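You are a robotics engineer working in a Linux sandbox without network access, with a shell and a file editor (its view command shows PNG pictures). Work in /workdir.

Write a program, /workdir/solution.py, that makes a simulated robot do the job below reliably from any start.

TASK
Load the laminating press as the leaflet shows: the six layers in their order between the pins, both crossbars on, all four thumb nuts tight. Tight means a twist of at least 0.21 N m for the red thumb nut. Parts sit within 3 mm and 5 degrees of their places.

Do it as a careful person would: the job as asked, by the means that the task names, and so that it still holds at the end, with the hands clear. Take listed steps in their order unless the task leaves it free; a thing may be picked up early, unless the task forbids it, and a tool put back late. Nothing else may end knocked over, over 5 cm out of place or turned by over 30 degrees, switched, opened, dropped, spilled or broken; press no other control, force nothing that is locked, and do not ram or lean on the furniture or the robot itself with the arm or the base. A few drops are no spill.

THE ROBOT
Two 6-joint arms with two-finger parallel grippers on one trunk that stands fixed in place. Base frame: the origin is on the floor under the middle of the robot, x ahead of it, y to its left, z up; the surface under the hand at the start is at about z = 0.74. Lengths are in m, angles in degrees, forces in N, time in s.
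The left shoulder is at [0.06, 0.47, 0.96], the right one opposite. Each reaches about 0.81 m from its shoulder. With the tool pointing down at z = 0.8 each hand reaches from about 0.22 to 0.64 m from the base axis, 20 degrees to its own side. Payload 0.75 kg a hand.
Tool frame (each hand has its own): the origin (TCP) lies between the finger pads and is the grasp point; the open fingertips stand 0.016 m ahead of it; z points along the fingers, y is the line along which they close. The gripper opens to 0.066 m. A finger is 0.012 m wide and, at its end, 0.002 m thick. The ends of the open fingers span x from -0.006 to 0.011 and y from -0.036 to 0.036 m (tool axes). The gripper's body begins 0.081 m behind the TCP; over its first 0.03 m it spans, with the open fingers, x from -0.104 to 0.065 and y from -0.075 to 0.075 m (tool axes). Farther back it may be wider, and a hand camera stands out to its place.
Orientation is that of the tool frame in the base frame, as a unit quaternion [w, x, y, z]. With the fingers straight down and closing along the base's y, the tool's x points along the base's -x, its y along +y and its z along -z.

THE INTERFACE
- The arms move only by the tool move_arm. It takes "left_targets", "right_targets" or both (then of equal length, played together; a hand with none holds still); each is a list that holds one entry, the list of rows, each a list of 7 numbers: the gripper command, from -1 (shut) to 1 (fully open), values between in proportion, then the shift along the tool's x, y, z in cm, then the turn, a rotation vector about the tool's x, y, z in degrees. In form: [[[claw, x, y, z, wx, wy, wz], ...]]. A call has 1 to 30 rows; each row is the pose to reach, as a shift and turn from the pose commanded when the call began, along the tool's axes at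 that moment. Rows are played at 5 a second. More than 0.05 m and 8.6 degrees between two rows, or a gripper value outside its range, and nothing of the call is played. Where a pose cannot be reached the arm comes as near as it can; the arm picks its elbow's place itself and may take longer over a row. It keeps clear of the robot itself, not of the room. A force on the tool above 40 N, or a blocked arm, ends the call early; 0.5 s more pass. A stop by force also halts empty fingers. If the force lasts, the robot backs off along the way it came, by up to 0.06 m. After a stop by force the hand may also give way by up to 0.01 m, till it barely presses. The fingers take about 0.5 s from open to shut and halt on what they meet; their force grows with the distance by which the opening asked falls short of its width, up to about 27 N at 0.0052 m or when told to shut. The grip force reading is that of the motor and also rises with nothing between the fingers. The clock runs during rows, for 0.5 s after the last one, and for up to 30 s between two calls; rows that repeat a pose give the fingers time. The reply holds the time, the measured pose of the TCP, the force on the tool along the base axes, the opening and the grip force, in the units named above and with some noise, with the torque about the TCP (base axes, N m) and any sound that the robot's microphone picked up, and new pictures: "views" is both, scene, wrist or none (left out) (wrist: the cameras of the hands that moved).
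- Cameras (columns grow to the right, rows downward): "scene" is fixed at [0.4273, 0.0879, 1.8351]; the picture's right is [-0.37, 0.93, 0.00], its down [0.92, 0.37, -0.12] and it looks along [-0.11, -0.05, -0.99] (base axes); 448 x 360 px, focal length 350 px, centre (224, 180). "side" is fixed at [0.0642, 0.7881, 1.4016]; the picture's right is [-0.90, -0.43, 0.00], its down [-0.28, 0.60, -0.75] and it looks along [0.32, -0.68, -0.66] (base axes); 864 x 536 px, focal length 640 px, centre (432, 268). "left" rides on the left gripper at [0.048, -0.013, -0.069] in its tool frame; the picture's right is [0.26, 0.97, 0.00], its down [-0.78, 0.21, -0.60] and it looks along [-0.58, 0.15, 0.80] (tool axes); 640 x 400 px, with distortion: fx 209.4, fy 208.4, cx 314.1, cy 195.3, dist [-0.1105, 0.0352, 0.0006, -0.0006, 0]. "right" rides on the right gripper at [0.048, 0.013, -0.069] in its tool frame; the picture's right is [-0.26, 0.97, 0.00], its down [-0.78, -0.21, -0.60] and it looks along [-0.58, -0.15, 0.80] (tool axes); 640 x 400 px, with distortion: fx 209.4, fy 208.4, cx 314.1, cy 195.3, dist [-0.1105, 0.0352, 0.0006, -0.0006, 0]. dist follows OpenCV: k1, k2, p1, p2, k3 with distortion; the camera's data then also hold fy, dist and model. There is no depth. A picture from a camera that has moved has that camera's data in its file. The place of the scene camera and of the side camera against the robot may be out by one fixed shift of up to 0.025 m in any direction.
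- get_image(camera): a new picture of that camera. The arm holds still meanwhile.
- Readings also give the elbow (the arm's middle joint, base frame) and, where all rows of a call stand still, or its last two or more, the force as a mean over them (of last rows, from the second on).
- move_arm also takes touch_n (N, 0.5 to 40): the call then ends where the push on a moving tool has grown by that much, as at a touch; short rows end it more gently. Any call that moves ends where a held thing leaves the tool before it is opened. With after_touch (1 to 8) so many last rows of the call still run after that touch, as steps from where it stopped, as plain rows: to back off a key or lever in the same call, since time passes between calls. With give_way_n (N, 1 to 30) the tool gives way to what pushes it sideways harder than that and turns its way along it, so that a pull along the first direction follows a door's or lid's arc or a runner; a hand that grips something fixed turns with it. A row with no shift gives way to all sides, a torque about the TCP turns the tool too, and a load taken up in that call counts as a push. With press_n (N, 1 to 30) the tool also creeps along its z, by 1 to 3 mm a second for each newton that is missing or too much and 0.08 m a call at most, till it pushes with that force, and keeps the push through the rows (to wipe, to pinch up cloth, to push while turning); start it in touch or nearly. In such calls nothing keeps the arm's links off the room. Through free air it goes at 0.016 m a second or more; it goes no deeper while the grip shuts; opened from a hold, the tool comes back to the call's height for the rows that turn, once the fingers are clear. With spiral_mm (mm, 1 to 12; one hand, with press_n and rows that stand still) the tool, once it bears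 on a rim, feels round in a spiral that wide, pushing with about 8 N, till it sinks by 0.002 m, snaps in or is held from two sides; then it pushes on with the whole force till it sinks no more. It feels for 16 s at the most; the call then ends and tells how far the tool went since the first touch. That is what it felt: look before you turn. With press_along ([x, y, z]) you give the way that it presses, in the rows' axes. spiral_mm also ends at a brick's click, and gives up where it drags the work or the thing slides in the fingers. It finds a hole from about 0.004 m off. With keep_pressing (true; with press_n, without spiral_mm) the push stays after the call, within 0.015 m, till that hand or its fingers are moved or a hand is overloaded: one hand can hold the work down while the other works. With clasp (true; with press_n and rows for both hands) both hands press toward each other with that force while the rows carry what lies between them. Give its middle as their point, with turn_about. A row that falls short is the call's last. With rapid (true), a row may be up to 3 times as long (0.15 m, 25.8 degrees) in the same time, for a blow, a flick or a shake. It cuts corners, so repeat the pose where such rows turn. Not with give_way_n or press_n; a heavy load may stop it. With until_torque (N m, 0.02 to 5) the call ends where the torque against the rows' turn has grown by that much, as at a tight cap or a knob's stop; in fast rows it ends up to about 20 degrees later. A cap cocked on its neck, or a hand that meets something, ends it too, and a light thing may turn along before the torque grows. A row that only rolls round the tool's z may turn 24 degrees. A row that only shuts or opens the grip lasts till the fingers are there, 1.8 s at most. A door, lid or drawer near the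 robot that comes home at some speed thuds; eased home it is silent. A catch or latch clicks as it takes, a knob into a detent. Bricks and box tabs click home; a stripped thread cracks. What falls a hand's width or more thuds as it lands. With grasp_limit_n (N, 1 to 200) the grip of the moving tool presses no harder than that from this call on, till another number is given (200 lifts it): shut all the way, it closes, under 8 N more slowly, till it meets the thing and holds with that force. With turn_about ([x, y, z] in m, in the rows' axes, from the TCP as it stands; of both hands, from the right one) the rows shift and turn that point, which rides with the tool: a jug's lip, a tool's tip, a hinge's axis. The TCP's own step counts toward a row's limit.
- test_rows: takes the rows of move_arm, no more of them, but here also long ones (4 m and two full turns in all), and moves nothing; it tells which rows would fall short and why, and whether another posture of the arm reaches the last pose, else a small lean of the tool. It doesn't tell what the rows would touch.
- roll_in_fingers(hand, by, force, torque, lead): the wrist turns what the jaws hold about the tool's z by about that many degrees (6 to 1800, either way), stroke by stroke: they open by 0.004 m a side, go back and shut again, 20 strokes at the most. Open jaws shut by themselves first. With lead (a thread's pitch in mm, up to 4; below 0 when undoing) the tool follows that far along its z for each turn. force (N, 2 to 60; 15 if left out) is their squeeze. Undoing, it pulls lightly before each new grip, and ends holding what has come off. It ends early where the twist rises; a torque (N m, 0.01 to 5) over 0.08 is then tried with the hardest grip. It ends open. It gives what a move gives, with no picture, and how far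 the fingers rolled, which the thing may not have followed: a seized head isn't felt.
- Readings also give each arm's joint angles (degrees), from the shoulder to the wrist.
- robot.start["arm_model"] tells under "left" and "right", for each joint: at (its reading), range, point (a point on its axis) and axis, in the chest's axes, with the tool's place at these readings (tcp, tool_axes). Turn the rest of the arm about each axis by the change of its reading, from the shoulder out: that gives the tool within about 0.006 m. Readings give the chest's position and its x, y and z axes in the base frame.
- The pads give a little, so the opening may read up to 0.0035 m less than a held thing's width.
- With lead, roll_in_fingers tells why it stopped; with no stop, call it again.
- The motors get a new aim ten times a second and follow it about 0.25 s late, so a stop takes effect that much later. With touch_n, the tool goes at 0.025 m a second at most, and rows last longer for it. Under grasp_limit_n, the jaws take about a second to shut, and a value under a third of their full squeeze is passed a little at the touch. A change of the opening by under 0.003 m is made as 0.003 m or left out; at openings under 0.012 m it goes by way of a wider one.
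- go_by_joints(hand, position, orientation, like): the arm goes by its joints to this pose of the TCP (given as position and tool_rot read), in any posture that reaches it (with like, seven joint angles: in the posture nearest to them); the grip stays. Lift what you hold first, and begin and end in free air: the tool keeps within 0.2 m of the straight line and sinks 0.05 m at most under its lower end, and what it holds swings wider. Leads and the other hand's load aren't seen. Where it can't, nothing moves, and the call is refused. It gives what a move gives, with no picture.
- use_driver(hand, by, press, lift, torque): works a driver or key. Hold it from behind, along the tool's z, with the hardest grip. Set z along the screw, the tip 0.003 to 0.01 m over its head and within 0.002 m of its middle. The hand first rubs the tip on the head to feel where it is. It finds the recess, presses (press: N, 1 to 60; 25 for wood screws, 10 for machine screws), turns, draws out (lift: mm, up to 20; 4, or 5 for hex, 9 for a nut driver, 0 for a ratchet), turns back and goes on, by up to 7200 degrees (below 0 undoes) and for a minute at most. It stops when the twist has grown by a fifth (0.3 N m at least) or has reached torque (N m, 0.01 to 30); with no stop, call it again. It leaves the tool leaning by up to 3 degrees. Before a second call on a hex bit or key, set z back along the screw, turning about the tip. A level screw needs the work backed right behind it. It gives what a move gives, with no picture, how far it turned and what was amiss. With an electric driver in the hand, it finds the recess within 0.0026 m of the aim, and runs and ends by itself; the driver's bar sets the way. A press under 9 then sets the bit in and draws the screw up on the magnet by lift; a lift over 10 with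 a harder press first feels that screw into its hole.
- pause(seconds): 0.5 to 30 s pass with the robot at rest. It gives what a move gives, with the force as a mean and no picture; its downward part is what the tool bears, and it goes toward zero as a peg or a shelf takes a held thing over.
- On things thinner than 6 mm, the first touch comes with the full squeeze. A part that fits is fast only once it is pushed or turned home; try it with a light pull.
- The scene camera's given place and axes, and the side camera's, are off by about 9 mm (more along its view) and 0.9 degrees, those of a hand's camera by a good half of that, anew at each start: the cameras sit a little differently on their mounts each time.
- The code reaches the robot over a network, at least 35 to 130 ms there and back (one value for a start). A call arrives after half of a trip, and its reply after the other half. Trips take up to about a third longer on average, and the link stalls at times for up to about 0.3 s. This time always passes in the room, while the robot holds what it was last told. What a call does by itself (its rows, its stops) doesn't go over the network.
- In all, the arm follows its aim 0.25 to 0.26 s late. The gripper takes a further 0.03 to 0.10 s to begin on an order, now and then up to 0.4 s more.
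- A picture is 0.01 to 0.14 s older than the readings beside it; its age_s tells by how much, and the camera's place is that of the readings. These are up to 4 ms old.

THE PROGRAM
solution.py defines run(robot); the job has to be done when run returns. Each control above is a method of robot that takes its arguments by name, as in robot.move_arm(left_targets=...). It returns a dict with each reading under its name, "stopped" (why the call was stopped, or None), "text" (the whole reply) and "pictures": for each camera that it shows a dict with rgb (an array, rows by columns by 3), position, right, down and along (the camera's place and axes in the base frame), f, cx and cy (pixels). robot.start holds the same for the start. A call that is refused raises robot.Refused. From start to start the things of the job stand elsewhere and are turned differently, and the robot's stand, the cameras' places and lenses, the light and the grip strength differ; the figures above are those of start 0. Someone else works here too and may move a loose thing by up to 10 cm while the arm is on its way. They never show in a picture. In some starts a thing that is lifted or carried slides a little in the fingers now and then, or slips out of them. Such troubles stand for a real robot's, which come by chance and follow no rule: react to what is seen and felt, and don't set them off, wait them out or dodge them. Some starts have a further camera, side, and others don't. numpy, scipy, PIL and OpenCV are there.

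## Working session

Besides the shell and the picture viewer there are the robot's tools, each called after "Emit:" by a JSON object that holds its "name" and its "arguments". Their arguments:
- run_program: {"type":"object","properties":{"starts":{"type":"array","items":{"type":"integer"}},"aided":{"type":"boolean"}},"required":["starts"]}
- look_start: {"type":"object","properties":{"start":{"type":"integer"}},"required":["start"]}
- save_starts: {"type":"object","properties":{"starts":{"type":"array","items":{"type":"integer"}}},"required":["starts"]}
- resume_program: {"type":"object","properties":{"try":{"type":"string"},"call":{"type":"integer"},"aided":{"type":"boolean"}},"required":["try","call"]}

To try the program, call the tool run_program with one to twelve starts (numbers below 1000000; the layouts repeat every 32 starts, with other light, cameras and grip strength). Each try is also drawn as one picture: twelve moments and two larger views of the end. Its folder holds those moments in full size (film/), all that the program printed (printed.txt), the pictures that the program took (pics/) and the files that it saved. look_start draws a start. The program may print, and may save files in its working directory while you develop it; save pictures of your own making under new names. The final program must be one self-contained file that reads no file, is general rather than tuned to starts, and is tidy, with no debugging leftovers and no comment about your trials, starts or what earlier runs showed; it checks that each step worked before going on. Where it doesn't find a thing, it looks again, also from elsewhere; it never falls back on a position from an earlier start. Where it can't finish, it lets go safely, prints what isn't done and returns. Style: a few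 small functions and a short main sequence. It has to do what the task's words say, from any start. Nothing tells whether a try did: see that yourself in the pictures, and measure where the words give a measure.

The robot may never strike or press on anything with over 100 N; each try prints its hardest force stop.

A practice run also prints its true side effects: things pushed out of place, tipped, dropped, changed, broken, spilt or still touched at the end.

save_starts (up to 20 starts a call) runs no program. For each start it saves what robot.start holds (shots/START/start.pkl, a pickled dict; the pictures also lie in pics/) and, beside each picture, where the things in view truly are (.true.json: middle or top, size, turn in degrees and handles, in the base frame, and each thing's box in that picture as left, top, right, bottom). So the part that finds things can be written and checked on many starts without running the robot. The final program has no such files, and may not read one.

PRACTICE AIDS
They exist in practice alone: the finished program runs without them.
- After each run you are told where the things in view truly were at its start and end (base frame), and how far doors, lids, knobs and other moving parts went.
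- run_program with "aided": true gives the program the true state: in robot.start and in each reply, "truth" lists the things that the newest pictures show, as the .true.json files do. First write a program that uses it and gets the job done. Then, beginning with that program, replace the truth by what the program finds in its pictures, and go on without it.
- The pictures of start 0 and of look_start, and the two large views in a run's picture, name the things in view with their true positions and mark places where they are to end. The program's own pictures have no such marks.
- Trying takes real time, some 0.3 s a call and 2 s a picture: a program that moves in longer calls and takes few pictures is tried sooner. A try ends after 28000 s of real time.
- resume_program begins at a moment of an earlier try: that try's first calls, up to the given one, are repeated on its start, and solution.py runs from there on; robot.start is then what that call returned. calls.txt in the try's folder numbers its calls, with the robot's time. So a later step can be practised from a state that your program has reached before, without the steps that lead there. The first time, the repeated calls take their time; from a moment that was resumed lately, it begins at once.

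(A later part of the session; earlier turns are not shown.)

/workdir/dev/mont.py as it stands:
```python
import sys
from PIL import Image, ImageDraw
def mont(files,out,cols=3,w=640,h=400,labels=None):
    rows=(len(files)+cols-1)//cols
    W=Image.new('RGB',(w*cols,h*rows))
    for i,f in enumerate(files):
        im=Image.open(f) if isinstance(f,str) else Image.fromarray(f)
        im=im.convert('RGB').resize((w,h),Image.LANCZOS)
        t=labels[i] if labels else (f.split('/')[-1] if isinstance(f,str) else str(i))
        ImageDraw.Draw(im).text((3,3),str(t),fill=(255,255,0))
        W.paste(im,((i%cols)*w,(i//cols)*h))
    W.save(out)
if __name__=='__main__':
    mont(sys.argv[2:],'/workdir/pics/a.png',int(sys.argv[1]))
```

```bash
cd /workdir && cat src/p3_arm.py src/p4_bench.py
```

```text
# ---------------------------------------------------------------- the arms

FULL_OPENING, FINGER_END = 0.066, 0.016
DOWN = turn(y=180)
LOWEST = np.array([-170, -100, 26, -100, 12, -170])
HIGHEST = np.array([170, 69, 152, 100, 122, 170])


def finger_edges(opening):
    """Points and directions of the fingers' silhouette in the hand's camera, in the tool frame."""
    lines = [((8.1, 0.1, 16), (-2.0, 0.1, 16), 8), ((8.1, 1.4, 16), (13.1, 17.3, -14), 20),
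             ((-2.0, 0.1, 16), (-23.4, 6.1, -44), 40)]
    points = np.vstack([np.linspace(a, b, n + 2)[1:-1] for a, b, n in lines]) / 1000 + (0, opening / 2, 0)
    steps = np.vstack([[np.subtract(b, a) / n] * n for a, b, n in lines]) / 1000
    return np.vstack([points, points * (1, -1, 1)]), np.vstack([steps, steps * (1, -1, 1)])


def finger_blind(side):
    """What a finger hides from the hand's camera."""
    corners = [(8, 0, 16), (-2, 0, 16), (9, 2, 16), (-29, 7.5, -60), (20, 7.5, -60), (15, 3, -14),
               (30, 60, -40), (-29, 60, -40), (30, 60, -60), (-29, 60, -60)]
    return Solid(np.multiply(corners, (0.001, 0.001 * side, 0.001)), spacing=1)


class Arm:
    """One arm. Poses are true ones: the readings, corrected by what the calibration found."""

    def __init__(self, robot, side):
        self.robot, self.side, self.sign = robot, side, 1 if side == "right" else -1
        model = robot.start["arm_model"][side]
        shoulder, elbow, wrist = np.array(model["point"])[[1, 3, 5]]
        self.shoulder = shoulder + np.round(robot.start["chest position"], 3)
        self.upper, self.forearm, self.hand = norm(elbow - shoulder), norm(wrist - elbow), norm(model["tcp"] - wrist)
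        ahead, _, up = apply(turn(z=-self.sign * model["at"][0]), elbow - shoulder)
        self.kink = np.degrees(np.arctan2(ahead, up)) - model["at"][1]
        self.bias, self.drift, self.base = np.zeros(6), np.zeros(6), np.eye(4)
        self.blinds = {side: finger_blind(side) for side in (-1, 1)}
        self.claw, self.table_colour = 1.0, 0.0
        self.load = self.grasp = None
        self.read(robot.start)
        self.aim = self.joints.copy()
        self.mount = inv(self.pose) @ camera_pose(robot.start["pictures"][side])

    def forward(self, joints):
        a, b, c, d, e, f = joints * np.array([self.sign, 1, 1, self.sign, 1, self.sign])
        return (shift(*self.shoulder) @ turn(z=a) @ turn(y=b + self.kink) @ shift(z=self.upper) @ turn(y=c - self.kink)
                @ shift(z=self.forearm) @ turn(z=d) @ turn(y=e) @ turn(z=f) @ shift(z=self.hand))

    def pose_at(self, joints):
        return self.base @ self.forward(joints + self.bias)

    def joints_for(self, pose):
        x, y, z = pose[:3, 3] - self.base[:3, 3] - self.hand * pose[:3, 2] - self.shoulder
        bend = np.arccos(np.clip((x * x + y * y + z * z - self.upper ** 2 - self.forearm ** 2)
                                 / (2 * self.upper * self.forearm), -1, 1))
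        rise = np.arctan2(np.hypot(x, y), z) - np.arctan2(np.sin(bend), self.upper / self.forearm + np.cos(bend))
        swing, rise, bend = np.degrees([np.arctan2(y, x), rise, bend])
        w = (turn(z=swing) @ turn(y=rise + bend)).T @ pose
        roll, pitch, twist = np.degrees([np.arctan2(w[1, 2], w[0, 2]), np.arccos(w[2, 2]), np.arctan2(w[2, 1], -w[2, 0])])
        return np.array([self.sign * swing, rise - self.kink, bend + self.kink,
                         self.sign * roll, pitch, self.sign * twist]) - self.bias

    def reaches(self, pose):
        joints = self.joints_for(pose)
        return bool(((joints > LOWEST) & (joints < HIGHEST)).all())

    def read(self, reply):
        """Takes in a reply. The coarse joint readings are refined by the finer one of the position."""
        self.reply, self.opening = reply, reply[self.side + "_opening"]
        joints = np.delete(np.array(reply[self.side + "_joint angles"], float), 2)
        here = self.forward(joints)[:3, 3]
        rates = np.array([self.forward(joints + step)[:3, 3] - here for step in np.eye(6) * 0.01]).T / 0.01
        miss = reply[self.side + "_position"] - here
        self.joints = joints + rates.T @ np.linalg.solve(rates @ rates.T + np.eye(3) * 2e-5, miss)
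        self.pose = self.pose_at(self.joints)

    def play(self, aims, **options):
        """Sends joint aims as rows. Tells whether they all ran."""
        for first in range(0, len(aims), 30):
            part, origin = aims[first:first + 30], self.forward(self.aim)
            rows = [[self.claw, *(gap(origin, self.forward(aim)) * np.repeat([100, 1], 3)).tolist()] for aim in part]
            reply = self.robot.move_arm(**{self.side + "_targets": [rows]}, **options)
            self.read(reply)
            self.aim = part[-1]
            if reply["stopped"] or "out of reach" in reply["text"]:
                self.aim = self.joints.copy()
                return False
        return True

    def anchor(self):
        """Orders the present pose outright, so that the pose from which rows count is known exactly."""
        pose = self.forward(self.aim)
        rotation = np.roll(Rotation.from_matrix(pose[:3, :3]).as_quat(), 1)
        self.read(self.robot.go_by_joints(hand=self.side, position=pose[:3, 3].tolist(), orientation=rotation.tolist(),
                                          like=np.insert(self.aim, 2, 0).tolist()))

    def lag(self, joints, way):
        """How far sag and friction keep the joints from their aims when they move that way (-1, 0 or 1)."""
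        radius = norm((self.forward(joints)[:3, 3] - self.shoulder)[:2])
        sag = np.array([0, 3.2 * radius - 0.2, 0.4, 0, 0, -0.05])
        return self.drift + sag - way * np.array([0.14, 1.9 * radius + 0.18, 0.38, 0.15, 0.26, 0.17])

    def follow(self, path, rest=1, **options):
        """Goes through joint angles, leading each joint by its lag. Tells which joints were to move."""
        aims, reached, way = [self.aim], self.joints.copy(), np.zeros(6)
        for joints in path:
            moving = abs(joints - reached) > 0.04
            way[moving], reached[moving] = np.sign(joints - reached)[moving], joints[moving]
            aim = np.clip(reached - self.lag(reached, way), LOWEST - (4, 3, 10, 30, 8, 4), HIGHEST + (4, 0.6, 6, 30, 3, 4))
            step = gap(self.forward(aims[-1]), self.forward(aim))
            aims += list(np.linspace(aims[-1], aim, 2 + int(max(norm(step[:3]) / 0.045, norm(step[3:]) / 8)))[1:])
        if not self.play(aims[1:] + aims[-1:] * rest, **options):
            raise Trouble(f"the {self.side} arm was stopped on its way")
        return way != 0

    def path_to(self, pose, speed):
        """Joint angles along an arc round the shoulder, eased at both ends."""
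        def polar(of):
            x, y, z = of[:3, 3] - self.shoulder
            swing = np.degrees(np.arctan2(y, x))
            return np.r_[swing, np.hypot(x, y), z, apply(turn(z=-swing), of[:3, 2])]

        first, last = np.r_[polar(self.pose), self.joints[5]], np.r_[polar(pose), self.joints_for(pose)[5]]
        travel = norm(pose[:3, 3] - self.pose[:3, 3]) / (0.2 * speed)
        rows = int(np.ceil(1.5 * max(travel, (abs(last - first)[[0, 6]].sum() + 60 * norm((last - first)[3:6])) / 10)))
        path = []
        for share in (1 - np.cos(np.linspace(0, np.pi, rows + 1)[1:])) / 2:
            swing, radius, height, *axis, twist = first + (last - first) * share
            frame = shift(radius, 0, height)
            frame[:3, 2] = axis / norm(axis)
            path.append(np.r_[self.joints_for(shift(*self.shoulder) @ turn(z=swing) @ frame)[:5], twist])
        return path

    def move(self, pose, speed=0.2):
        if speed > 0.05:
            self.drift = np.zeros(6)
        self.follow(self.path_to(pose, speed), rest=1 if speed > 0.05 else 4)

    def trimmed(self, pose):
        """Joint angles that bring the tool over the pose by the wrist alone, which has the least friction."""
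        def place(at):
            return np.r_[at[:2, 3] + FINGER_END * at[:2, 2], turn_of(at @ inv(pose))[2]]

        wrist = np.eye(6)[3:]
        rates = np.array([place(self.pose_at(self.joints + step)) - place(self.pose) for step in wrist]).T
        return self.joints + np.clip(np.linalg.solve(rates, place(pose) - place(self.pose)), -2, 2) @ wrist

    def settle(self, pose, within=0.0005):
        """Corrects until the tool is at the pose."""
        for _ in range(10):
            miss = gap(self.pose, pose)
            offset = (pose - self.pose)[:3] @ (0, 0, FINGER_END, 1)
            if norm(offset[:2]) > 0.002 or abs(offset[2]) > 0.0008 + within or norm(miss[3:5]) > 0.8:
                joints = self.joints_for(pose)
            elif norm(offset[:2]) > within or abs(miss[5]) > 500 * within:
                joints = self.trimmed(pose)
            else:
                return
            moved = self.follow(np.linspace(self.joints, joints, 3)[1:], rest=4)
            self.drift += 0.4 * moved * np.clip(self.joints - joints, -0.3, 0.3)

    def grip(self, opening, force=200):
        self.claw = float(np.clip(2 * opening / FULL_OPENING - 1, -1, 1))
        for _ in range(4):
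            before = self.opening
            self.play([self.aim], grasp_limit_n=force)
            if min(abs(self.opening - before), abs(self.opening - opening) / 5) < 0.0003:
                return

    def look(self):
        reply = self.robot.get_image(camera=self.side)
        blinds = [(self.pose @ shift(y=side * self.opening / 2), solid) for side, solid in self.blinds.items()]
        return View(reply["pictures"][self.side], self.pose @ self.mount, self.table_colour, blinds)


def camera_pose(picture):
    pose = shift(*picture["position"])
    pose[:3, :3] = Rotation.from_matrix(np.c_[picture["right"], picture["down"], picture["along"]]).as_matrix()
    return pose


def upright(arm, x, y, z, twist=0.0):
    """The tool pointing down at a place, with the arm's last joint at about that angle."""
    swing = np.degrees(np.arctan2(y - arm.shoulder[1], x - arm.shoulder[0]))
    return shift(x, y, z) @ turn(z=swing - arm.sign * twist) @ DOWN


def park(arm):
    """Takes the arm up and out to its side, where it hides nothing."""
    aside = upright(arm, arm.shoulder[0] + 0.03, arm.shoulder[1] - arm.sign * 0.3, TABLE + 0.28)
    if norm(arm.pose[:3, 3] - aside[:3, 3]) > 0.06:
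        arm.move(aside)
        arm.anchor()


# ---------------------------------------------------------------- calibration

def find_mount(arm, view):
    """Where the camera sits on the hand, by the fingers in its picture, and how well they fit."""
    edges, spread = finger_edges(arm.opening), np.repeat([0.01, 0.5], 3)
    fits = [view.fit_outline(lambda _: edges, arm.pose @ shift(*start), arm.pose, spread, (12, 8, 5, 3, 2))
            for start in itertools.product((-0.006, 0, 0.006), repeat=3)]
    tool, share = max(fits, key=lambda fit: fit[1])
    return inv(tool) @ view.pose, share


def solve_errors(arm, bed, sightings):
    """Finds the joint offsets, base shift and camera mount that explain the sightings of the bed."""
    def misses(errors):
        arm.bias, arm.base, arm.mount = errors[:6], shift(*errors[6:9]), nudge(np.eye(4), errors[9:]) @ arm.finger_mount
        return np.concatenate([weight @ gap(seen, inv(arm.pose_at(joints) @ arm.mount) @ bed.pose)
                               for joints, seen, weight in sightings] + [errors / spread])

    spread = np.array([1.5, 0.4, 0.4, 3, 3, 3, 0.03, 0.03, 0.004, 0.0002, 0.0002, 0.0003, 0.2, 0.2, 0.2])
    misses(least_squares(misses, np.zeros(15), x_scale=spread, loss="soft_l1").x)
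    arm.pose = arm.pose_at(arm.joints)


def calibrate(arm, bed):
    """Looks at the bed with the wrist turned in several ways and learns the arm's errors from it."""
    toward = bed.pose[:2, 3] - arm.shoulder[:2]
    sightings, mounts = [], []
    for back, height, twist in ((0.06, 0.25, 0), (0.08, 0.19, -50), (0, 0.23, -130), (0.14, 0.18, 0),
                                (0, 0.23, 130), (0.02, 0.18, 60)):
        x, y = arm.shoulder[:2] + arm.base[:2, 3] + toward / norm(toward) * (min(norm(toward), 0.55) - back)
        arm.move(upright(arm, x, y, TABLE + height, twist))
        view = arm.look()
        if len(mounts) < 3:
            mounts.append(find_mount(arm, view))
            arm.finger_mount = max(mounts, key=lambda mount: mount[1])[0]
        guess = bed.pose
        if not sightings:
            view.balance((x, y))
            arm.table_colour = view.table_colour
            guess, _ = view.search(bed, bed.pose[:2, 3], (0.09, 0.09), BED_TOP, 0.003)
            guess = guess @ turn(z=180 * (guess[:3, 0] @ bed.pose[:3, 0] < 0))
        starts = [nudge(guess, step) for step in np.random.default_rng(0).normal(size=(4, 6)) * np.repeat([0.003, 1.5], 3)]
        seen, share = view.fit(bed, guess, np.repeat([0.02, 4], 3), starts=starts, reaches=(12, 8, 6, 4, 3, 3, 2, 2))
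        note('calib', arm.side, round(share, 2), gap(bed.pose, seen), mounts[-1][1])  #DBG
        if share > 0.55:
            doubt = inv(view.certainty) + np.diag(np.repeat([0.0003, 0.12], 3) ** 2)
            sightings.append((arm.joints, inv(view.pose) @ seen, np.linalg.cholesky(inv(doubt)).T))
            solve_errors(arm, bed, sightings)
    note('bias', arm.bias, arm.base[:3, 3], gap(arm.finger_mount, arm.mount))  #DBG
    if len(sightings) < 3:
        raise Trouble(f"the {arm.side} hand's camera does not make out the press bed")


# ---------------------------------------------------------------- the bench

MIDDLE, HALF, CELL = np.array([0.5, 0.0]), np.array([0.45, 0.75]), 0.002
REST_TOP, CARRY_HEIGHT = TABLE + 0.014, BED_TOP + STUD_TOP + 0.042
STRIP_COLOURS = {"green", "plywood", "white", "black"}


def cells(points):
    """Indices into the maps of the table."""
    index = np.rint((points[..., :2] - MIDDLE + HALF) / CELL).astype(int)
    return tuple(np.moveaxis(np.clip(index, 0, np.rint(2 * HALF / CELL).astype(int) - 1), -1, 0))


def height_map(things, margin=2):
    heights = np.full(np.rint(2 * HALF / CELL).astype(int), TABLE - 0.008)
    for thing in things:
        points = apply(thing.pose, thing.surface)
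        np.maximum.at(heights, cells(points), points[:, 2])
    return cv2.dilate(heights, cv2.getStructuringElement(cv2.MORPH_ELLIPSE, (2 * margin + 1,) * 2))


def facing(pose, like):
    """Of the two poses of a symmetric thing the one that points like the other."""
    return pose @ turn(z=180 * (pose[:3, 0] @ like[:3, 0] < 0))


def find_leaflet(view):
    """The pose of the leaning sheet, from the near edge of the largest white patch."""
    points = floor_grid(MIDDLE, HALF, TABLE, CELL)
    white = np.uint8((view.materials(points)["white"] > 0.5) & view.sees(points))
    patch = max(cv2.findContours(white, cv2.RETR_EXTERNAL, cv2.CHAIN_APPROX_SIMPLE)[0], key=cv2.contourArea)
    corners = cv2.approxPolyDP(cv2.convexHull(patch), 4, True)[:, 0, ::-1] * CELL + MIDDLE - HALF
    sides = [(a, b) for a, b in zip(corners, np.roll(corners, 1, 0)) if abs(a - b)[1] > 0.15]
    left, right = sorted(min(sides, key=lambda side: sum(side)[0]), key=lambda corner: -corner[1])
    foot = shift(*(left + right) / 2, TABLE) @ turn(z=np.degrees(np.arctan2(*(right - left)[::-1])))
    return foot @ turn(x=63) @ shift(y=0.1485)


class Bench:
    """The arms, and the things where they were seen last."""

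    def __init__(self, robot, parts):
        self.robot, self.arms = robot, [Arm(robot, "left"), Arm(robot, "right")]
        self.bed, self.leaflet, self.parts = press_bed(), leaflet(), parts
        self.scene_pose = self.free = None

    def loose(self):
        return [part for part in self.parts if part.seat is None and part.pose is not None]

    def seated(self):
        return [part for part in self.parts if part.seat is not None]

    def all_but(self, *left_out):
        return [thing for thing in [self.bed, self.leaflet] + self.loose() + self.seated() if thing not in left_out]

    def set_bed(self, pose):
        self.bed.pose = pose
        for part in self.seated():
            part.pose = pose @ part.seat

    def make_way(self, arm):
        for other in self.arms:
            if other is not arm:
                park(other)

    def survey(self):
        """Finds everything anew with the scene camera."""
        self.make_way(None)
        picture = self.robot.get_image(camera="scene")["pictures"]["scene"]
        view = View(picture, camera_pose(picture) if self.scene_pose is None else self.scene_pose)
        view.balance(MIDDLE)
        self.leaflet.pose = find_leaflet(view)
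        view.blinds = [(self.leaflet.pose @ shift(z=0.02), self.leaflet.solids[0])]
        self.survey_bed(view)
        found = self.seated()
        for part in self.parts:
            if part.seat is None:
                is_strip = part.guides == PIN_TOP
                pose, score = view.search(part, MIDDLE, (0.3, 0.6), (REST_TOP if is_strip else TABLE) + part.size[2], 0.003,
                                          STRIP_COLOURS - {part.colour} if is_strip else (),
                                          [other for other in found if other.colour == part.colour])
                note('scene', part.name, pose, score) if score < .5 or part.pose is None or norm((pose - part.pose)[:2, 3]) > .012 else 0  #DBG
                part.pose = pose if score > 0.03 else None
                found += [part] * (part.pose is not None)
        points = floor_grid(MIDDLE, HALF, TABLE, CELL)
        self.free = cv2.medianBlur(np.uint8((view.materials(points)["table"] > 0.3) & view.sees(points)), 5) > 0
        return view

    def survey_bed(self, view):
        guess, score = view.search(self.bed, MIDDLE - (0.08, 0), (0.2, 0.35), BED_TOP, 0.003,
                                   {part.colour for part in self.seated()})
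        pose, share = view.fit(self.bed, guess, (0.02, 0.02, 0.02, 0.1, 0.1, 5), reaches=(4, 3, 2, 2))
        note('scene bed', pose, score, share)  #DBG
        if score < 0.15 and share < 0.6:
            raise Trouble("the press bed is not in sight")
        if self.scene_pose is None:
            view.pose = self.scene_pose = shift(z=BED_TOP - pose[2, 3]) @ view.pose
        self.set_bed(facing(level(pose, BED_TOP), pose if self.bed.pose is None else self.bed.pose))

    def track_bed(self, view, *others):
        """Measures the bed in a hand's picture, searching for it if it has been moved."""
        expected = level(self.bed.pose, BED_TOP)
        for reaches in ((6, 4, 3, 2, 2), (14, 10, 6, 4, 3, 2, 2)):
            self.set_bed(expected)
            pose, share = view.fit(self.bed, expected, (0.01, 0.01, 0.002, 0.4, 0.4, 3), [*self.seated(), *others], reaches=reaches)
            note('  bed', gap(expected, pose) * MM, share)  #DBG
            if share > 0.55:
                return self.set_bed(pose)
            guess, _ = view.search(self.bed, expected[:2, 3], (0.12, 0.12), BED_TOP, 0.003,
                                   {part.colour for part in [*self.seated(), *others]})
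            expected = facing(guess, expected)
        raise Trouble("the press bed is not where it was")
```

```bash
cd /workdir && cat src/p5_plans.py src/p6_handling.py src/p9_main.py src/dbg.py
```

```text
# ---------------------------------------------------------------- planning grasps

def loft(*sections):
    """Points that fill the body through rectangles (z, x from, x to, y from, y to), given in mm."""
    sections = np.array(sections, float)
    spaced = lambda a, b: np.linspace(a, b, 2 + int(np.max(abs(b - a)) / 9))
    return np.array([(x, y, z) for a, b in zip(sections, sections[1:]) for z, x0, x1, y0, y1 in spaced(a, b)
                     for x in spaced(x0, x1) for y in spaced(y0, y1)]) / 1000


FINGER = loft((16, -3, 9, 0, 2), (-14, -13, 15, 3, 17), (-50, -28, 28, 6, 27), (-76, -20, 20, 6, 28))
BODY = np.vstack([loft((-76, -20, 20, -76, 76), (-100, -28, 28, -76, 76)),
                  loft((-73, 45, 58, -28, 28), (-84, 20, 64, -28, 28)),
                  loft((-97, -102, -95, -24, 24), (-120, -116, -30, -24, 24)),
                  loft((-135, -35, 35, -35, 35), (-170, -35, 35, -35, 35))])


def has_room(arm, tool, opening, heights):
    """Whether the arm can bring the hand straight down to that pose without touching anything."""
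    if not (arm.reaches(tool) and arm.reaches(raised(tool))):
        return False
    finger = FINGER + (0, opening / 2, 0)
    points = apply(tool, np.vstack([finger, finger * (1, -1, 1), BODY]))
    clearance = points[:, 2] - heights[cells(points)]
    return clearance[:2 * len(finger)].min() > 0 and clearance[2 * len(finger):].min() > 0.002 \
        and points[2 * len(finger):, 2].min() > REST_TOP + 0.004


def wide(thing):
    """The opening with which the fingers go round a thing."""
    return min(FULL_OPENING, thing.size[1] + 0.014)


def grasps(thing):
    """Tool poses in the thing's frame, each with a cost, the cheapest first."""
    most = 18 if thing.thin else 48
    offsets = [0] if thing.round else np.arange(-0.056, 0.057, 0.008)
    skews = [0] if thing.round or thing.thin else range(-16, 17, 8)
    found = []
    for offset, lean, skew, yaw in itertools.product(offsets, range(-most, most + 1, 6), skews,
                                                     range(0, 360, 15 if thing.round else 180)):
        depth = thing.size[2] + 0.001 if thing.thin else 0.009 if thing.round else 0.010
        tips = shift(offset, 0, -depth) @ turn(x=skew) @ turn(z=yaw) @ turn(y=lean) @ DOWN
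        cost = abs(lean) / 12 + abs(skew) / 4 + abs(offset) / 0.016 + (offset / 0.04) ** 2
        found.append((cost, tips @ shift(-0.003, 0, -FINGER_END)))
    return sorted(found, key=lambda grasp: grasp[0])


def alike(thing, pose):
    """The poses that cannot be told from this one."""
    return [pose @ turn(z=yaw) for yaw in range(0, 360, 20 if thing.round else 180)]


def plan_grasp(bench, arm, thing, goal, limit):
    """The cheapest grasp that has room both where the thing lies and at its goal, with its cost."""
    beneath = [other for other in bench.all_but(thing) if thing.thin and other.pose[2, 3] < thing.pose[2, 3]
               and other is not bench.bed]
    here = height_map(bench.all_but(thing, *beneath))
    there = height_map(bench.all_but(thing)) - 0.004 * thing.thin
    best = (limit, None)
    for cost, grasp in grasps(thing):
        if cost >= best[0]:
            break
        tool = thing.pose @ grasp
        if has_room(arm, tool, wide(thing), here) and plan_goal(arm, thing, grasp, goal, there) is not None:
            best = min(best, (cost + abs(arm.joints_for(tool)[5]) / 500, grasp), key=lambda plan: plan[0])
    return best


def plan_goal(arm, thing, grasp, goal, heights, centre=None):
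    """Of the goal's like poses that have room the one from which the camera sees most of the bed."""
    def cost(pose):
        tool = pose @ grasp
        return abs(arm.joints_for(tool)[5]) / 5000 + (0 if centre is None else norm((tool @ arm.mount - centre)[:2, 3]))

    poses = [pose for pose in alike(thing, goal) if arm.reaches(pose @ grasp)]
    return next((pose for pose in sorted(poses, key=cost) if has_room(arm, pose @ grasp, thing.size[1] + 0.008, heights)), None)


def radius(arm, pose):
    return norm((pose[:3, 3] - arm.base[:3, 3] - arm.shoulder)[:2])


def nearest_arm(bench, pose):
    return min(bench.arms, key=lambda arm: radius(arm, pose))


def parking_place(bench, arm, part):
    """A pose on bare table within easy reach, near the part and away from the bed."""
    points = floor_grid(MIDDLE, HALF, TABLE + part.size[2], CELL)
    reach, from_bed, from_part = (norm((points - at)[..., :2], axis=-1) for at in
                                  (arm.shoulder + arm.base[:3, 3], bench.bed.pose[:3, 3], part.pose[:3, 3]))
    cost = from_part + 3 * np.maximum(0, 0.35 - from_bed) + 9 * ((reach < 0.27) | (reach > 0.55) | (points[..., 0] < 0.3))
    taken = ~bench.free | (height_map(bench.all_but(part)) > TABLE)
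    places = []
    for yaw in range(0, 180, 30):
        costs = cost + 9 * (correlate(taken, footprint(part, yaw, CELL, 0.022) < 0) > 0.5)
        at = np.unravel_index(costs.argmin(), costs.shape)
        places.append((costs[at], shift(*points[at]) @ turn(z=yaw)))
    cost, pose = min(places, key=lambda place: place[0])
    if cost > 9:
        raise Trouble(f"there is no room to put the {part.name} down")
    return pose


def stud_grip(bench, stud, heights):
    """An arm and a tool pose to take a stud by, as low down as there is room, or None."""
    for height, twist in itertools.product((0.03, 0.05, 0.077), (0, 45, -45, 90)):
        tips = bench.bed.pose @ shift(*stud, height)
        arm = nearest_arm(bench, tips)
        tool = upright(arm, *tips[:3, 3], twist) @ shift(-0.003, 0, -FINGER_END)
        if has_room(arm, tool, 0.046, heights):
            return arm, tool


def plan_drag(bench, cost_of):
    """The pull on a stud that slides the bed over free table to its cheapest pose: arm, grip and way."""
    bed, heights = bench.bed, height_map(bench.all_but())
    points = floor_grid(MIDDLE, HALF, TABLE, CELL)
    beside = (abs(apply(inv(bed.pose), points)[..., :2]) < bed.size[:2] / 2 + 0.01).all(-1)
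    blocked = ~(bench.free | beside) | (height_map(bench.loose()) > TABLE)
    rim = bed.solids[0].edges[0][::3]
    allowed = blocked[cells(apply(bed.pose, rim))].sum() + 2
    best = (cost_of(bed.pose) - 0.003, None)
    for stud in STUDS:
        grip = stud_grip(bench, stud, heights)
        for heading in np.radians(range(0, 360, 15)) if grip else ():
            pose, step = bed.pose, 0.006 * np.array([np.cos(heading), np.sin(heading), 0])
            for count in range(1, 15):
                lever = pose[:3, :2] @ stud
                swing = np.degrees(np.cross(lever, step)[2] / 0.0103)
                pose = shift(*step) @ pose @ shift(*stud) @ turn(z=swing) @ inv(shift(*stud))
                if blocked[cells(apply(pose, rim))].sum() > allowed or radius(grip[0], shift(*step * count) @ grip[1]) > 0.578:
                    break
                cost = cost_of(pose) + 0.0009 * count + 0.0003 * abs(gap(bed.pose, pose)[5])
                best = min(best, (cost, (*grip, step * count)), key=lambda plan: plan[0])
    return best[1]


# ---------------------------------------------------------------- handling

EASY_REACH = 0.565


def raised(tool):
    return shift(z=max(0.0, CARRY_HEIGHT - tool[2, 3])) @ tool


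def rise(arm):
    """Goes straight up, slowly at first."""
    start = arm.pose
    arm.move(shift(z=0.02) @ start, 0.04)
    if start[2, 3] < CARRY_HEIGHT - 0.025:
        arm.move(raised(start), 0.1)


def look_down_on(bench, arm, pose, back=0.03):
    bench.make_way(arm)
    toward = pose[:2, 3] - arm.shoulder[:2] - arm.base[:2, 3]
    x, y = pose[:2, 3] + toward * (np.clip(norm(toward) - back, 0.22, 0.5) / norm(toward) - 1)
    arm.claw = 1.0
    arm.move(upright(arm, x, y, TABLE + 0.2))
    return arm.look()


def drag_bed(bench, cost_of):
    """Slides the bed by its studs as long as that lowers the cost of its pose."""
    for _ in range(4):
        plan = plan_drag(bench, cost_of)
        if plan is None:
            return
        arm, grip, way = plan
        before = bench.bed.pose
        bench.track_bed(look_down_on(bench, arm, before))
        grip = level(bench.bed.pose, 0) @ inv(level(before, 0)) @ grip
        if norm((bench.bed.pose - before)[:2, 3]) > 0.008:
            continue
        arm.grip(0.046)
        arm.move(raised(grip))
        arm.move(grip, 0.05)
        arm.grip(0)
        arm.move(shift(*way * (1 + 0.003 / norm(way))) @ grip, 0.02)
        arm.move(arm.pose)
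        arm.grip(0.046)
        rise(arm)
        bench.set_bed(shift(*way) @ before)
        bench.track_bed(look_down_on(bench, arm, bench.bed.pose))
        note('DRAGGED', arm.side, way, before, bench.bed.pose, cost_of(bench.bed.pose))  #DBG
        bench.free[cells(apply(before, bench.bed.face))] = True
        bench.survey()


def bring_within_reach(bench, arm, seat, reach):
    if radius(arm, bench.bed.pose @ seat) > reach:
        drag_bed(bench, lambda pose: max(EASY_REACH, radius(arm, pose @ seat)))


def measure(view, part, others):
    """Finds a loose part near where it was seen last. Tells how much of its outline fits."""
    is_strip = part.guides == PIN_TOP
    guess, score = view.search(part, part.pose[:2, 3], (0.025, 0.025), part.pose[2, 3], 0.002,
                               STRIP_COLOURS - {part.colour} if is_strip else ())
    if score < 0:
        return 0.0
    starts = [nudge(guess, (0, 0, z, roll, 0, 0)) for z, roll in ((-0.01, 0), (0.01, 0), (0, 10), (0, -10))]
    spread = (0.01, 0.01, 0.008, 5, 4, 5) if is_strip else (0.01, 0.01, 0.003, 1.5, 1.5, 5)
    pose, share = view.fit(part, guess, spread, others, starts if is_strip else ())
    note('  measure', part.name, guess, score, pose, share)  #DBG
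    part.pose = pose if share > 0.5 else guess
    return share


def covers(view, upper, lower):
    """Whether one strip lies on the other, by the colour where they cross."""
    points = apply(lower.pose, lower.face)
    crossing = points[(abs(apply(inv(upper.pose), points)[:, :2]) < upper.size[:2] / 2 - 0.001).all(1)]
    if len(crossing) < 3:
        return False
    materials = view.materials(crossing)
    return materials[upper.colour].mean() > materials[lower.colour].mean()


def inspect(bench, arm, part):
    """Measures a part and its neighbours from above. Gives the neighbour that lies on it, if any."""
    view = look_down_on(bench, arm, part.pose)
    near = [other for other in bench.loose() if other is not part
            and part.solids[0].distance(apply(inv(part.pose) @ other.pose, other.face)).min() < 0.04]
    for other in near:
        measure(view, other, [])
    share = measure(view, part, [])
    upper = next((other for other in near if covers(view, other, part)), None)
    if upper is None and share < 0.5:
        raise Trouble(f"the {part.name} is not where it was")
    return upper


def watch(arm, part, grasp, loose=1):
    """Measures how the part sits in the fingers. Gives that grasp and the picture."""
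    view, expected = arm.look(), arm.pose @ inv(grasp)
    spread = (0.003, 0.001, 0.003, 2, 5, 0.01 if part.round else 1)
    part.pose, share = view.fit(part, expected, spread, reaches=(5, 3, 2, 2))
    if share < 0.75:
        pivot = grasp @ shift(0.003, 0, FINGER_END)
        starts = [expected @ pivot @ shift(x, 0, z) @ turn(y=pitch) @ inv(pivot)
                  for x, z, pitch in itertools.product((-0.005, 0.005), (-0.003, 0.003), (-20, -10, -4, 4, 10, 20))]
        part.pose, share = view.fit(part, expected, np.multiply(spread, 3), starts=starts)
    note('  watch', gap(expected, part.pose) * MM, share, arm.opening)  #DBG
    if share < 0.5 or not holds(arm, part):
        raise Trouble(f"the {part.name} has slipped")
    return inv(part.pose) @ arm.pose, view


def holds(arm, part):
    return arm.claw == -1 and -0.006 < arm.opening - part.size[1] < 0.004


def pick_up(bench, arm, part, grasp):
    """Takes a part and lifts it. Gives the grasp as it came out."""
    arm.move(raised(part.pose @ grasp))
    for _ in range(3):
        arm.move(shift(z=0.025) @ part.pose @ grasp, 0.08)
        expected = part.pose
        spread = (0.004, 0.004, 0.003, 1.5, 1.5, 0.01 if part.round else 2)
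        part.pose, share = arm.look().fit(part, expected, spread)
        note('  near', gap(expected, part.pose) * MM, share, truth(part.name, part.pose))  #DBG
        if share < 0.55:
            raise Trouble(f"the {part.name} is not where it was")
        if norm(gap(expected, part.pose)[:3]) < 0.004:
            break
    arm.grip(wide(part))
    arm.move(part.pose @ grasp, 0.03)
    if part.pose[2, 3] > TABLE + 0.008:
        arm.settle(part.pose @ grasp, 0.0015)
    note('  at', gap(part.pose @ grasp, arm.pose) * MM)  #DBG
    arm.grip(0, 12 if part.thin else 200)
    if not holds(arm, part):
        raise Trouble(f"the fingers missed the {part.name}")
    arm.load, arm.grasp = part, inv(part.pose) @ arm.pose
    rise(arm)
    arm.grasp, _ = watch(arm, part, arm.grasp)


def release(arm):
    arm.grip(arm.load.size[1] + 0.008)
    arm.load = None
    rise(arm)


def set_down(bench, arm, place):
    part = arm.load
    place = plan_goal(arm, part, arm.grasp, place, height_map(bench.all_but(part)))
    if place is None:
        raise Trouble(f"the {part.name} cannot be put down")
    arm.move(raised(place @ arm.grasp))
    arm.grasp, _ = watch(arm, part, arm.grasp)
    arm.move(shift(z=0.012) @ place @ arm.grasp, 0.1)
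    arm.move(shift(z=-0.002) @ place @ arm.grasp, 0.02)
    part.pose = place
    release(arm)


def start_on_guides(bench, arm, seat):
    """Lines the held part up over its pins or studs and lowers it a little. Tells whether it went on."""
    part, bed = arm.load, bench.bed

    def tool(height):
        return bed.pose @ shift(z=part.guides + height + part.size[2] - seat[2, 3]) @ seat @ arm.grasp

    for _ in range(3):
        aimed = tool(0.007)
        arm.move(aimed, 0.04)
        arm.grasp, view = watch(arm, part, arm.grasp)
        bench.track_bed(view, part)
        if norm(gap(aimed, tool(0.007)) * (1, 1, 1, 0.001, 0.001, 0.002)) < 0.003:
            break
    arm.settle(tool(0.004), 0.001)
    arm.move(tool(-0.008), 0.01)
    note('  entered', gap(tool(-0.008), arm.pose) * MM)  #DBG
    arm.grasp, _ = watch(arm, part, arm.grasp)
    highest = apply(inv(bed.pose) @ part.pose, part.face * (1, 0, 1))[:, 2].max()
    note('  depth', 1000 * (part.guides + part.size[2] - highest))  #DBG
    return highest < part.guides + part.size[2] - 0.003


def put_in(bench, arm, seat):
    """Carries the held part to its seat on the bed and lets it down there."""
    part, bed = arm.load, bench.bed
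    goal = plan_goal(arm, part, arm.grasp, bed.pose @ seat, height_map(bench.all_but(part), 1) - 0.005, bed.pose)
    if goal is None:
        raise Trouble(f"the {part.name} sits badly in the fingers")
    seat = inv(bed.pose) @ goal
    arm.move(raised(goal @ arm.grasp))
    arm.grasp, view = watch(arm, part, arm.grasp)
    bench.track_bed(view, part)
    if norm((bed.pose @ seat - goal)[:2, 3]) > 0.008:
        return put_in(bench, arm, seat)
    if not any(start_on_guides(bench, arm, seat) for _ in range(6)):
        raise Trouble(f"the {part.name} does not go in")
    arm.move(bed.pose @ shift(z=0.003) @ seat @ arm.grasp, 0.02)
    note('  low', gap(bed.pose @ seat @ arm.grasp, arm.pose) * MM)  #DBG
    release(arm)
    check_seat(bench, arm, part, seat)


def check_seat(bench, arm, part, seat):
    view = look_down_on(bench, arm, bench.bed.pose)
    part.seat = seat
    bench.track_bed(view)
    pose, share = view.fit(part, part.pose, (0.001, 0.001, 0.005, 3, 3, 0.5))
    miss = gap(part.pose, pose)
    note('SEATED', part.name, miss * MM, share, truth(part.name, pose))  #DBG
    if share < 0.6 or norm(miss[:3]) > 0.004 or norm(miss[3:5] * (0.3, 1)) > 2:
        part.seat = None
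        raise Trouble(f"the {part.name} does not lie in its place")


def put_aside(bench, part, depth=0):
    """Moves a part to bare table, or else the part that lies on it."""
    arm = nearest_arm(bench, part.pose)
    upper = inspect(bench, arm, part)
    if upper is not None and depth < 2:
        return put_aside(bench, upper, depth + 1)
    place = parking_place(bench, arm, part)
    cost, grasp = plan_grasp(bench, arm, part, place, 99)
    note('ASIDE', part.name, place, cost)  #DBG
    if grasp is None:
        raise Trouble(f"the {part.name} cannot be gripped")
    pick_up(bench, arm, part, grasp)
    set_down(bench, arm, place)


def load_part(bench, name, seats):
    """Puts the nearest loose part of that name on one of the seats that are still open."""
    parts = [part for part in bench.loose() if part.name == name]
    if not parts:
        raise Trouble(f"no {name} is in sight")
    part = min(parts, key=lambda part: radius(nearest_arm(bench, part.pose), part.pose))
    arm = nearest_arm(bench, part.pose)
    seats = [seat for seat in seats if not any(np.allclose(other.seat[:, 3], seat[:, 3]) for other in bench.seated())]
    seat = min(seats, key=lambda seat: radius(arm, bench.bed.pose @ seat))
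    bring_within_reach(bench, arm, seat, 0.585)
    for _ in range(3):
        upper = inspect(bench, arm, part)
        cost, grasp = (0, None) if upper else plan_grasp(bench, arm, part, bench.bed.pose @ seat, 99)
        note('PLAN', part.name, arm.side, radius(arm, part.pose), radius(arm, bench.bed.pose @ seat), cost, grasp, upper and upper.name)  #DBG
        if grasp is not None:
            pick_up(bench, arm, part, grasp)
            return put_in(bench, arm, seat)
        put_aside(bench, upper or part)
    raise Trouble(f"the {name} cannot be brought to the press")


def all_parts():
    cork = lambda: layer("cork pad", "tan", 0.005)
    return [cork(), layer("green backing strip", "green", 0.002), layer("plywood core", "plywood", 0.015),
            layer("white laminate strip", "white", 0.002), cork(), layer("black caul", "black", 0.018),
            crossbar(), crossbar(), thumb_nut(), thumb_nut(), thumb_nut(), thumb_nut()]


def steps(parts):
    """For each part in its order, its name and the seats on the bed that it may take."""
    height = 0.0
    for part in parts:
        if part.guides == PIN_TOP:
            height += part.size[2]
            yield part.name, [shift(z=height)]
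        elif part.round:
            yield part.name, [shift(x, y, STUD_TOP) for x, y in STUDS]
        else:
            yield part.name, [shift(x, 0, height + part.size[2]) @ turn(z=90) for x, _ in STUDS[::2]]


def run(robot):
    bench = Bench(robot, all_parts())
    bench.survey()
    for arm in bench.arms:
        bench.make_way(arm)
        calibrate(arm, bench.bed)
    for name, seats in steps(bench.parts):
        load_part(bench, name, seats)
    bench.make_way(None)
    save(bench)  #DBG
import pickle, time, traceback
np.set_printoptions(precision=4, suppress=True, linewidth=200)
LOG, TRACE, VIEWS = [], [], []
MM = np.repeat([1000, 1], 3)


def note(*a):
    def f(v):
        if isinstance(v, np.ndarray) and v.shape == (4, 4):
            return f"<{v[0,3]:.4f} {v[1,3]:.4f} {v[2,3]:.4f} y{yaw_of(v):.1f} t{tilt_of(v):.1f}>"
        if isinstance(v, (float, np.floating)): return f"{v:.4g}"
        if isinstance(v, np.ndarray) and v.ndim == 1: return '[' + ' '.join(f"{x:.4f}".rstrip('0') if abs(x) < .1 else f"{x:.2f}" for x in v) + ']'
        return str(v)
    TRACE.append(f"{len(LOG)} v{len(VIEWS) - 1}: " + ' '.join(f(v) for v in a))


class Spy:
    def __init__(self, robot):
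        self.robot, self.start, self.Refused = robot, robot.start, robot.Refused

    def __getattr__(self, name):
        def call(**kw):
            r = getattr(self.robot, name)(**kw)
            LOG.append((name, kw, {k: v for k, v in r.items() if k != 'pictures'}))
            odd = [l for l in r['text'].split('\n') if not l.startswith(('left_', 'right_', 'time', 'chest')) and 'allow a turn' not in l]
            if odd and name != 'get_image': note('  TEXT', name, ' | '.join(odd)[:400])
            return r
        return call


_init, _fit = View.__init__, View.fit


def _vinit(self, *a, **k):
    _init(self, *a, **k)
    self.rec = dict(call=len(LOG), picture=self.picture, pose=self.pose, table_colour=self.table_colour,
                    blinds=[p for p, s in self.blinds], fits=[])
    VIEWS.append(self.rec)


def _vfit(self, thing, expected, spread, others=(), *a, **k):
    pose, share = _fit(self, thing, expected, spread, others, *a, **k)
    self.rec['fits'].append(dict(name=thing.name, expected=expected, spread=spread, pose=pose, share=share, cam=self.pose,
                                 others=[(o.name, o.pose) for o in others],
                                 uv=np.float32(self.project(apply(pose, self.outline(thing, pose, others)[0])))))
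    return pose, share


View.__init__, View.fit = _vinit, _vfit


def truth(name, near=None):
    for n, kw, r in LOG[::-1]:
        c = [t for t in r.get('truth') or [] if name in t['name']]
        if c:
            if near is not None: c = [min(c, key=lambda t: norm(np.subtract(t['centre'], near[:3, 3])))]
            return [(t['centre'], t['yaw'], t['tilt']) for t in c]


def save(bench):
    st = dict(bed=bench.bed.pose, leaflet=bench.leaflet.pose, scene_pose=bench.scene_pose, free=np.packbits(bench.free),
              parts=[(p.pose, p.seat) for p in bench.parts],
              arms=[{k: getattr(a, k) for k in ('bias', 'base', 'mount', 'aim', 'table_colour', 'claw', 'shoulder', 'upper', 'forearm', 'hand', 'kink', 'joints', 'pose', 'opening', 'drift', 'side', 'sign')} for a in bench.arms])
    STATES[len(LOG)] = pickle.loads(pickle.dumps(st))


STATES = {}
_run = run


def run(robot):
    t0 = time.process_time()
    try:
        _run(Spy(robot))
    except Exception:
        TRACE.append(traceback.format_exc()); print(traceback.format_exc().splitlines()[-1])
    finally:
        note('cpu', time.process_time() - t0)
        open('trace.txt', 'w').write('\n'.join(TRACE) + '\n')
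        for v in VIEWS:
            v['picture'] = dict(v['picture']); v['picture']['rgb'] = cv2.imencode('.jpg', np.asarray(v['picture']['rgb']), [cv2.IMWRITE_JPEG_QUALITY, 96, cv2.IMWRITE_JPEG_SAMPLING_FACTOR, cv2.IMWRITE_JPEG_SAMPLING_FACTOR_444])[1]
        pickle.dump(dict(log=LOG, views=VIEWS, states=STATES), open('log.pkl', 'wb'))
```

```bash
cd /workdir && cat runs/013*/trace.txt | cut -c1-260 | tail -90; cat dev/show.py dev/mat.py dev/build.py
```

```text
55 v17:   bed [-0.20 0.0945 0.0054 -0.27 0.14 0.0183] 0.7243
57 v17:   entered [0.58 0.27 0.32 0.12 0.29 -0.0034]
58 v18:   watch [0.096 0.0252 0.19 0.23 -0.49 -0.13] 0.9793 0.0494
58 v18:   depth 6.751
59 v18:   low [0.67 0.46 -2.53 -0.10 0.28 0.0097]
64 v19:   bed [0.17 -0.0601 -0.22 -0.14 0.0564 0.005] 0.8143
64 v19: SEATED cork pad [0.75 0.0404 -1.19 1.31 0.74 0.29] 0.9695 [([0.346, 0.045, 0.772], 9.0, 0)]
66 v20:   bed [-0.034 -0.29 -0.10 -0.17 0.0932 0.0509] 0.8391
78 v21:   bed [2.43 2.08 1.55 0.0567 0.0233 0.86] 0.1322
78 v21:   bed [-1.20 1.36 0.39 -0.0749 0.0986 -1.25] 0.8363
78 v21: DRAGGED left [-0.0078 -0.029 0.] <0.3801 0.0282 0.7703 y8.1 t0.1> <0.3790 0.0145 0.7709 y4.7 t0.1> 0.5761
82 v22: scene bed <0.3788 0.0145 0.7700 y4.7 t0.0> 0.4584 0.9231
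82 v22: scene green backing strip <0.3030 -0.2660 0.7560 y75.0 t0.0> 0.2367
82 v22: scene white laminate strip <0.3060 0.3520 0.7560 y96.0 t0.0> 0.4372
82 v22: scene crossbar <0.5600 0.1140 0.7580 y93.0 t0.0> 0.4719
82 v22: scene thumb nut <0.5280 0.2290 0.7580 y0.0 t0.0> 0.8498
85 v23:   bed [-0.22 -0.30 0.23 -0.14 0.0778 -0.017] 0.8407
97 v24:   bed [3.30 1.11 0.38 0.0048 0.0041 1.31] 0.8644
97 v24: DRAGGED right [-0.0085 -0.0085 0.] <0.3788 0.0145 0.7705 y4.7 t0.0> <0.3736 0.0074 0.7709 y6.0 t0.0> 0.5672
101 v25: scene bed <0.3732 0.0076 0.7708 y5.9 t0.0> 0.465 0.9328
101 v25: scene green backing strip <0.3030 -0.2660 0.7560 y75.0 t0.0> 0.234
101 v25: scene white laminate strip <0.3060 0.3520 0.7560 y96.0 t0.0> 0.4407
101 v25: scene crossbar <0.5600 0.1140 0.7580 y93.0 t0.0> 0.4414
103 v26:   measure black caul <0.3180 -0.2710 0.7720 y102.0 t0.0> 0.1431 <0.3157 -0.2679 0.7716 y101.3 t0.6> 0.9796
103 v26:   measure green backing strip <0.3040 -0.2650 0.7560 y75.0 t0.0> 0.1648 <0.3037 -0.2661 0.7523 y75.8 t3.1> 0.6831
103 v26: PLAN green backing strip right 0.3053 0.5671 0 None black caul
105 v27:   measure green backing strip <0.3027 -0.2671 0.7523 y75.0 t0.0> 0.1822 <0.3033 -0.2662 0.7525 y75.6 t2.2> 0.6797
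105 v27:   measure black caul <0.3167 -0.2689 0.7716 y102.0 t0.0> 0.1857 <0.3154 -0.2680 0.7719 y101.3 t0.4> 0.9723
105 v27: ASIDE black caul <0.3600 -0.4680 0.7580 y0.0 t0.0> 0.1177
108 v28:   near [0.66 0.35 0.83 0.23 0.081 0.0428] 0.9886 [([0.285, -0.252, 0.765], 102.0, 0)]
110 v28:   at [-0.75 -0.98 -0.43 0.0775 0.0881 0.0188]
115 v29:   watch [1.27 -0.89 -0.41 0.11 0.10 -0.11] 1 0.0494
117 v30:   watch [0.74 -0.0288 -0.0674 -0.0671 0.18 -0.0495] 0.9931 0.0494
124 v31:   measure green backing strip <0.3043 -0.2672 0.7525 y75.0 t0.0> 0.8947 <0.3039 -0.2655 0.7535 y75.5 t0.9> 1
124 v31: PLAN green backing strip right 0.3059 0.5671 0.06013 <0.0030 0.0000 0.0130 y180.0 t0.0> None
127 v32:   near [0.55 1.02 0.96 0.61 0.0931 -0.11] 1 [([0.273, -0.25, 0.755], -104.0, 0)]
129 v32:   at [-0.0774 0.0478 -0.77 -0.0525 0.19 -0.23]
134 v33:   watch [0.21 -0.35 0.36 0.12 -0.11 -0.0171] 0.9958 0.0494
136 v34:   watch [0.76 -0.15 -0.26 0.26 0.0364 0.0277] 0.9823 0.0494
136 v34:   bed [0.16 0.59 -0.33 0.38 -0.0097 0.17] 0.8589
138 v35:   watch [-1.08 0.0262 0.0426 -0.0093 -0.28 0.0787] 0.9754 0.0494
138 v35:   bed [-0.0554 -0.19 0.13 0.45 -0.0536 -0.0435] 0.7629
140 v35:   entered [0.47 0.18 0.42 0.0199 -0.023 0.20]
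141 v36:   watch [0.65 0.099 -0.22 -1.12 -0.0808 -0.0013] 0.9497 0.0494
141 v36:   depth 8.457
142 v36:   low [-0.12 0.46 -3.30 -0.25 -0.0681 0.0678]
147 v37:   bed [-0.0159 -0.63 0.45 0.12 0.0856 -0.10] 0.8639
147 v37: SEATED green backing strip [0.055 0.20 -1.52 -0.42 -0.49 -0.21] 0.9626 [([0.34, 0.023, 0.776], -173.0, 0)]
152 v38:   measure plywood core <0.3290 0.3280 0.7690 y150.0 t0.0> 0.5728 <0.3289 0.3284 0.7712 y149.2 t0.5> 1
152 v38: PLAN plywood core left 0.2712 0.5311 0.007794 <-0.0030 0.0000 0.0060 y-0.0 t0.0> None
155 v39:   near [0.38 0.11 -0.27 0.28 0.0336 -0.0336] 1 [([0.292, 0.344, 0.763], 150.0, 0)]
158 v39:   at [-1.04 0.86 -0.44 -0.13 0.0279 0.0337]
163 v40:   watch [-0.0278 -0.40 -0.29 -0.80 -0.0718 0.24] 0.9719 0.049
165 v41:   watch [0.31 -0.0767 0.24 1.00 0.13 -0.0373] 0.9879 0.049
165 v41:   bed [0.20 0.0409 -0.0865 -0.36 -0.15 -0.0239] 0.8234
167 v42:   watch [0.19 -0.0375 0.12 0.15 -0.0632 0.0506] 0.9832 0.049
167 v42:   bed [-0.11 0.52 0.0134 -0.31 0.0746 0.0271] 0.7265
170 v42:   entered [-0.58 -0.95 -5.79 0.27 -0.23 -0.0631]
171 v43:   watch [0.0538 -0.0588 0.23 0.21 -0.0896 -0.0823] 0.9733 0.0494
171 v43:   depth 1.76
173 v44:   watch [0.0482 0.018 0.11 0.44 0.0272 -0.0365] 0.9805 0.0494
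173 v44:   bed [0.0215 -0.27 -0.0805 -0.26 0.0972 0.22] 0.6941
175 v44:   entered [-0.41 -0.36 -6.64 0.46 -0.15 0.12]
176 v45:   watch [0.0427 -0.0014 -0.11 -0.47 0.0969 0.0172] 0.9939 0.0494
176 v45:   depth 1.057
178 v46:   watch [-0.11 -0.0171 0.15 0.63 -0.0193 -0.012] 0.9798 0.0494
178 v46:   bed [-0.20 0.33 -0.28 -0.18 0.0644 -0.14] 0.732
179 v46:   entered [-0.31 -0.36 1.48 -0.0242 -0.0506 0.0334]
180 v47:   watch [0.19 0.0322 -0.0605 -0.27 0.11 -0.0232] 0.974 0.0494
180 v47:   depth 9.266
181 v47:   low [0.85 0.22 -1.28 -0.17 -0.0083 0.20]
186 v48:   bed [0.47 -0.65 -0.16 -0.0964 0.0551 -0.0038] 0.8216
186 v48: SEATED plywood core [1.43 0.65 -5.12 8.98 0.77 0.0855] 0.8835 [([0.34, 0.024, 0.784], -173.0, 0)]
Traceback (most recent call last):
  File "solution.py", line 1194, in run
    _run(Spy(robot))
    ~~~~^^^^^^^^^^^^
  File "solution.py", line 1118, in run
    load_part(bench, name, seats)
    ~~~~~~~~~^^^^^^^^^^^^^^^^^^^^
  File "solution.py", line 1086, in load_part
    return put_in(bench, arm, seat)
  File "solution.py", line 1040, in put_in
    check_seat(bench, arm, part, seat)
    ~~~~~~~~~~^^^^^^^^^^^^^^^^^^^^^^^^
  File "solution.py", line 1052, in check_seat
    raise Trouble(f"the {part.name} does not lie in its place")
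<run_path>.Trouble: the plywood core does not lie in its place

186 v48: cpu 36.04
"""show.py run views... : pictures with fits drawn; option z=x0,y0,x1,y1 crop; c=cols; raw"""
import pickle,cv2,numpy as np,sys,glob
sys.path.insert(0,'/workdir/dev')
from mont import mont
a=sys.argv[1:];run=glob.glob(f'/workdir/runs/{a[0]}' + ('' if 'start' in a[0] else '*'))[0]
opt=dict(x.split('=') for x in a if '=' in x);ids=[int(x) for x in a[1:] if x.lstrip('-').isdigit()]
V=pickle.load(open(run+'/log.pkl','rb'))['views']
cols=int(opt.get('c',2));W=int(opt.get('w',1500))//cols;ims=[];lab=[]
for i in ids:
    r=V[i];im=cv2.imdecode(r['picture']['rgb'],1)
    x0,y0,x1,y1=map(int,opt['z'].split(',')) if 'z' in opt else (0,0,im.shape[1],im.shape[0])
    k=W/(x1-x0);im=cv2.resize(im[y0:y1,x0:x1],None,fx=k,fy=k,interpolation=cv2.INTER_CUBIC)
    if 'raw' not in a:
      for f,c in zip(r['fits'],[(255,0,255),(0,255,0),(0,255,255),(255,255,0),(0,0,255),(255,0,0)]*9):
        for u in (f['uv']-(x0,y0)+.5)*k-.5: cv2.circle(im,tuple(np.int32(np.round(u*16))),10,c,-1,cv2.LINE_AA,4)
    ims.append(im);lab.append(f"{i} "+' '.join(f"{f['name'][:5]} {f['share']:.2f}" for f in r['fits'][:8]))
mont(ims,'/workdir/pics/a.png',cols,W,ims[0].shape[0],lab)
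"""mat.py run view.. : picture and its materials"""
import pickle,cv2,numpy as np,sys,glob
sys.path.insert(0,'/workdir/dev')
from sol import *
from mont import mont
PAL=dict(table=(128,128,128),floor=(90,140,200),robot=(0,0,90),black=(0,0,0),white=(255,255,255),green=(0,200,0),plywood=(255,255,0),tan=(255,140,0),brown=(120,50,0),red=(255,0,0))
def load(run): return pickle.load(open(glob.glob(f'/workdir/runs/{run}'+('' if 'start' in run else '*'))[0]+'/log.pkl','rb'))
FB={s:finger_blind(s) for s in(-1,1)}
def view_of(r):
    p=dict(r['picture']);p['rgb']=cv2.imdecode(p['rgb'],1)
    v=View(p,r['pose'],r['table_colour'],list(zip(r['blinds'],FB.values())))
    if np.ndim(r['table_colour'])==0: v.balance(MIDDLE)
    return v
def matim(v):
    h,w=v.rgb.shape[:2];px=np.stack(np.meshgrid(np.arange(w),np.arange(h)),-1);pr=v.project;v.project=lambda p:p
    m=v.materials(px);v.project=pr
    return np.uint8(sum(m[k][...,None]*np.array(c) for k,c in PAL.items())+(1-sum(m.values()))[...,None]*np.array((255,0,255)))
if __name__=='__main__':
    V=load(sys.argv[1])['views'];ims=[]
    for i in sys.argv[2:]:
        v=view_of(V[int(i)]);ims+=[v.picture['rgb'],matim(v)];print(v.table_colour)
        for f in V[int(i)]['fits']: print(f['name'],np.median(v.colours(apply(f['pose'],floor_grid((0,0),(.012,.012),0,.002))).reshape(-1,3),0))
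    mont(ims,'/workdir/pics/a.png',2,600,600*ims[0].shape[0]//ims[0].shape[1])
import sys,glob,os
os.chdir('/workdir')
final='--final' in sys.argv
parts=sorted(glob.glob('src/p*.py'))+[a for a in sys.argv[1:] if a.endswith('.py')]+([] if final else ['src/dbg.py'])
s=''.join(open(p).read() for p in parts)
if final: s=''.join(l for l in s.splitlines(True) if '#DBG' not in l).rstrip()+'\n'
open('solution.py','w').write(s)
if not final: open('dev/sol.py','w').write(s)
print(len(s.splitlines()),'lines')
```

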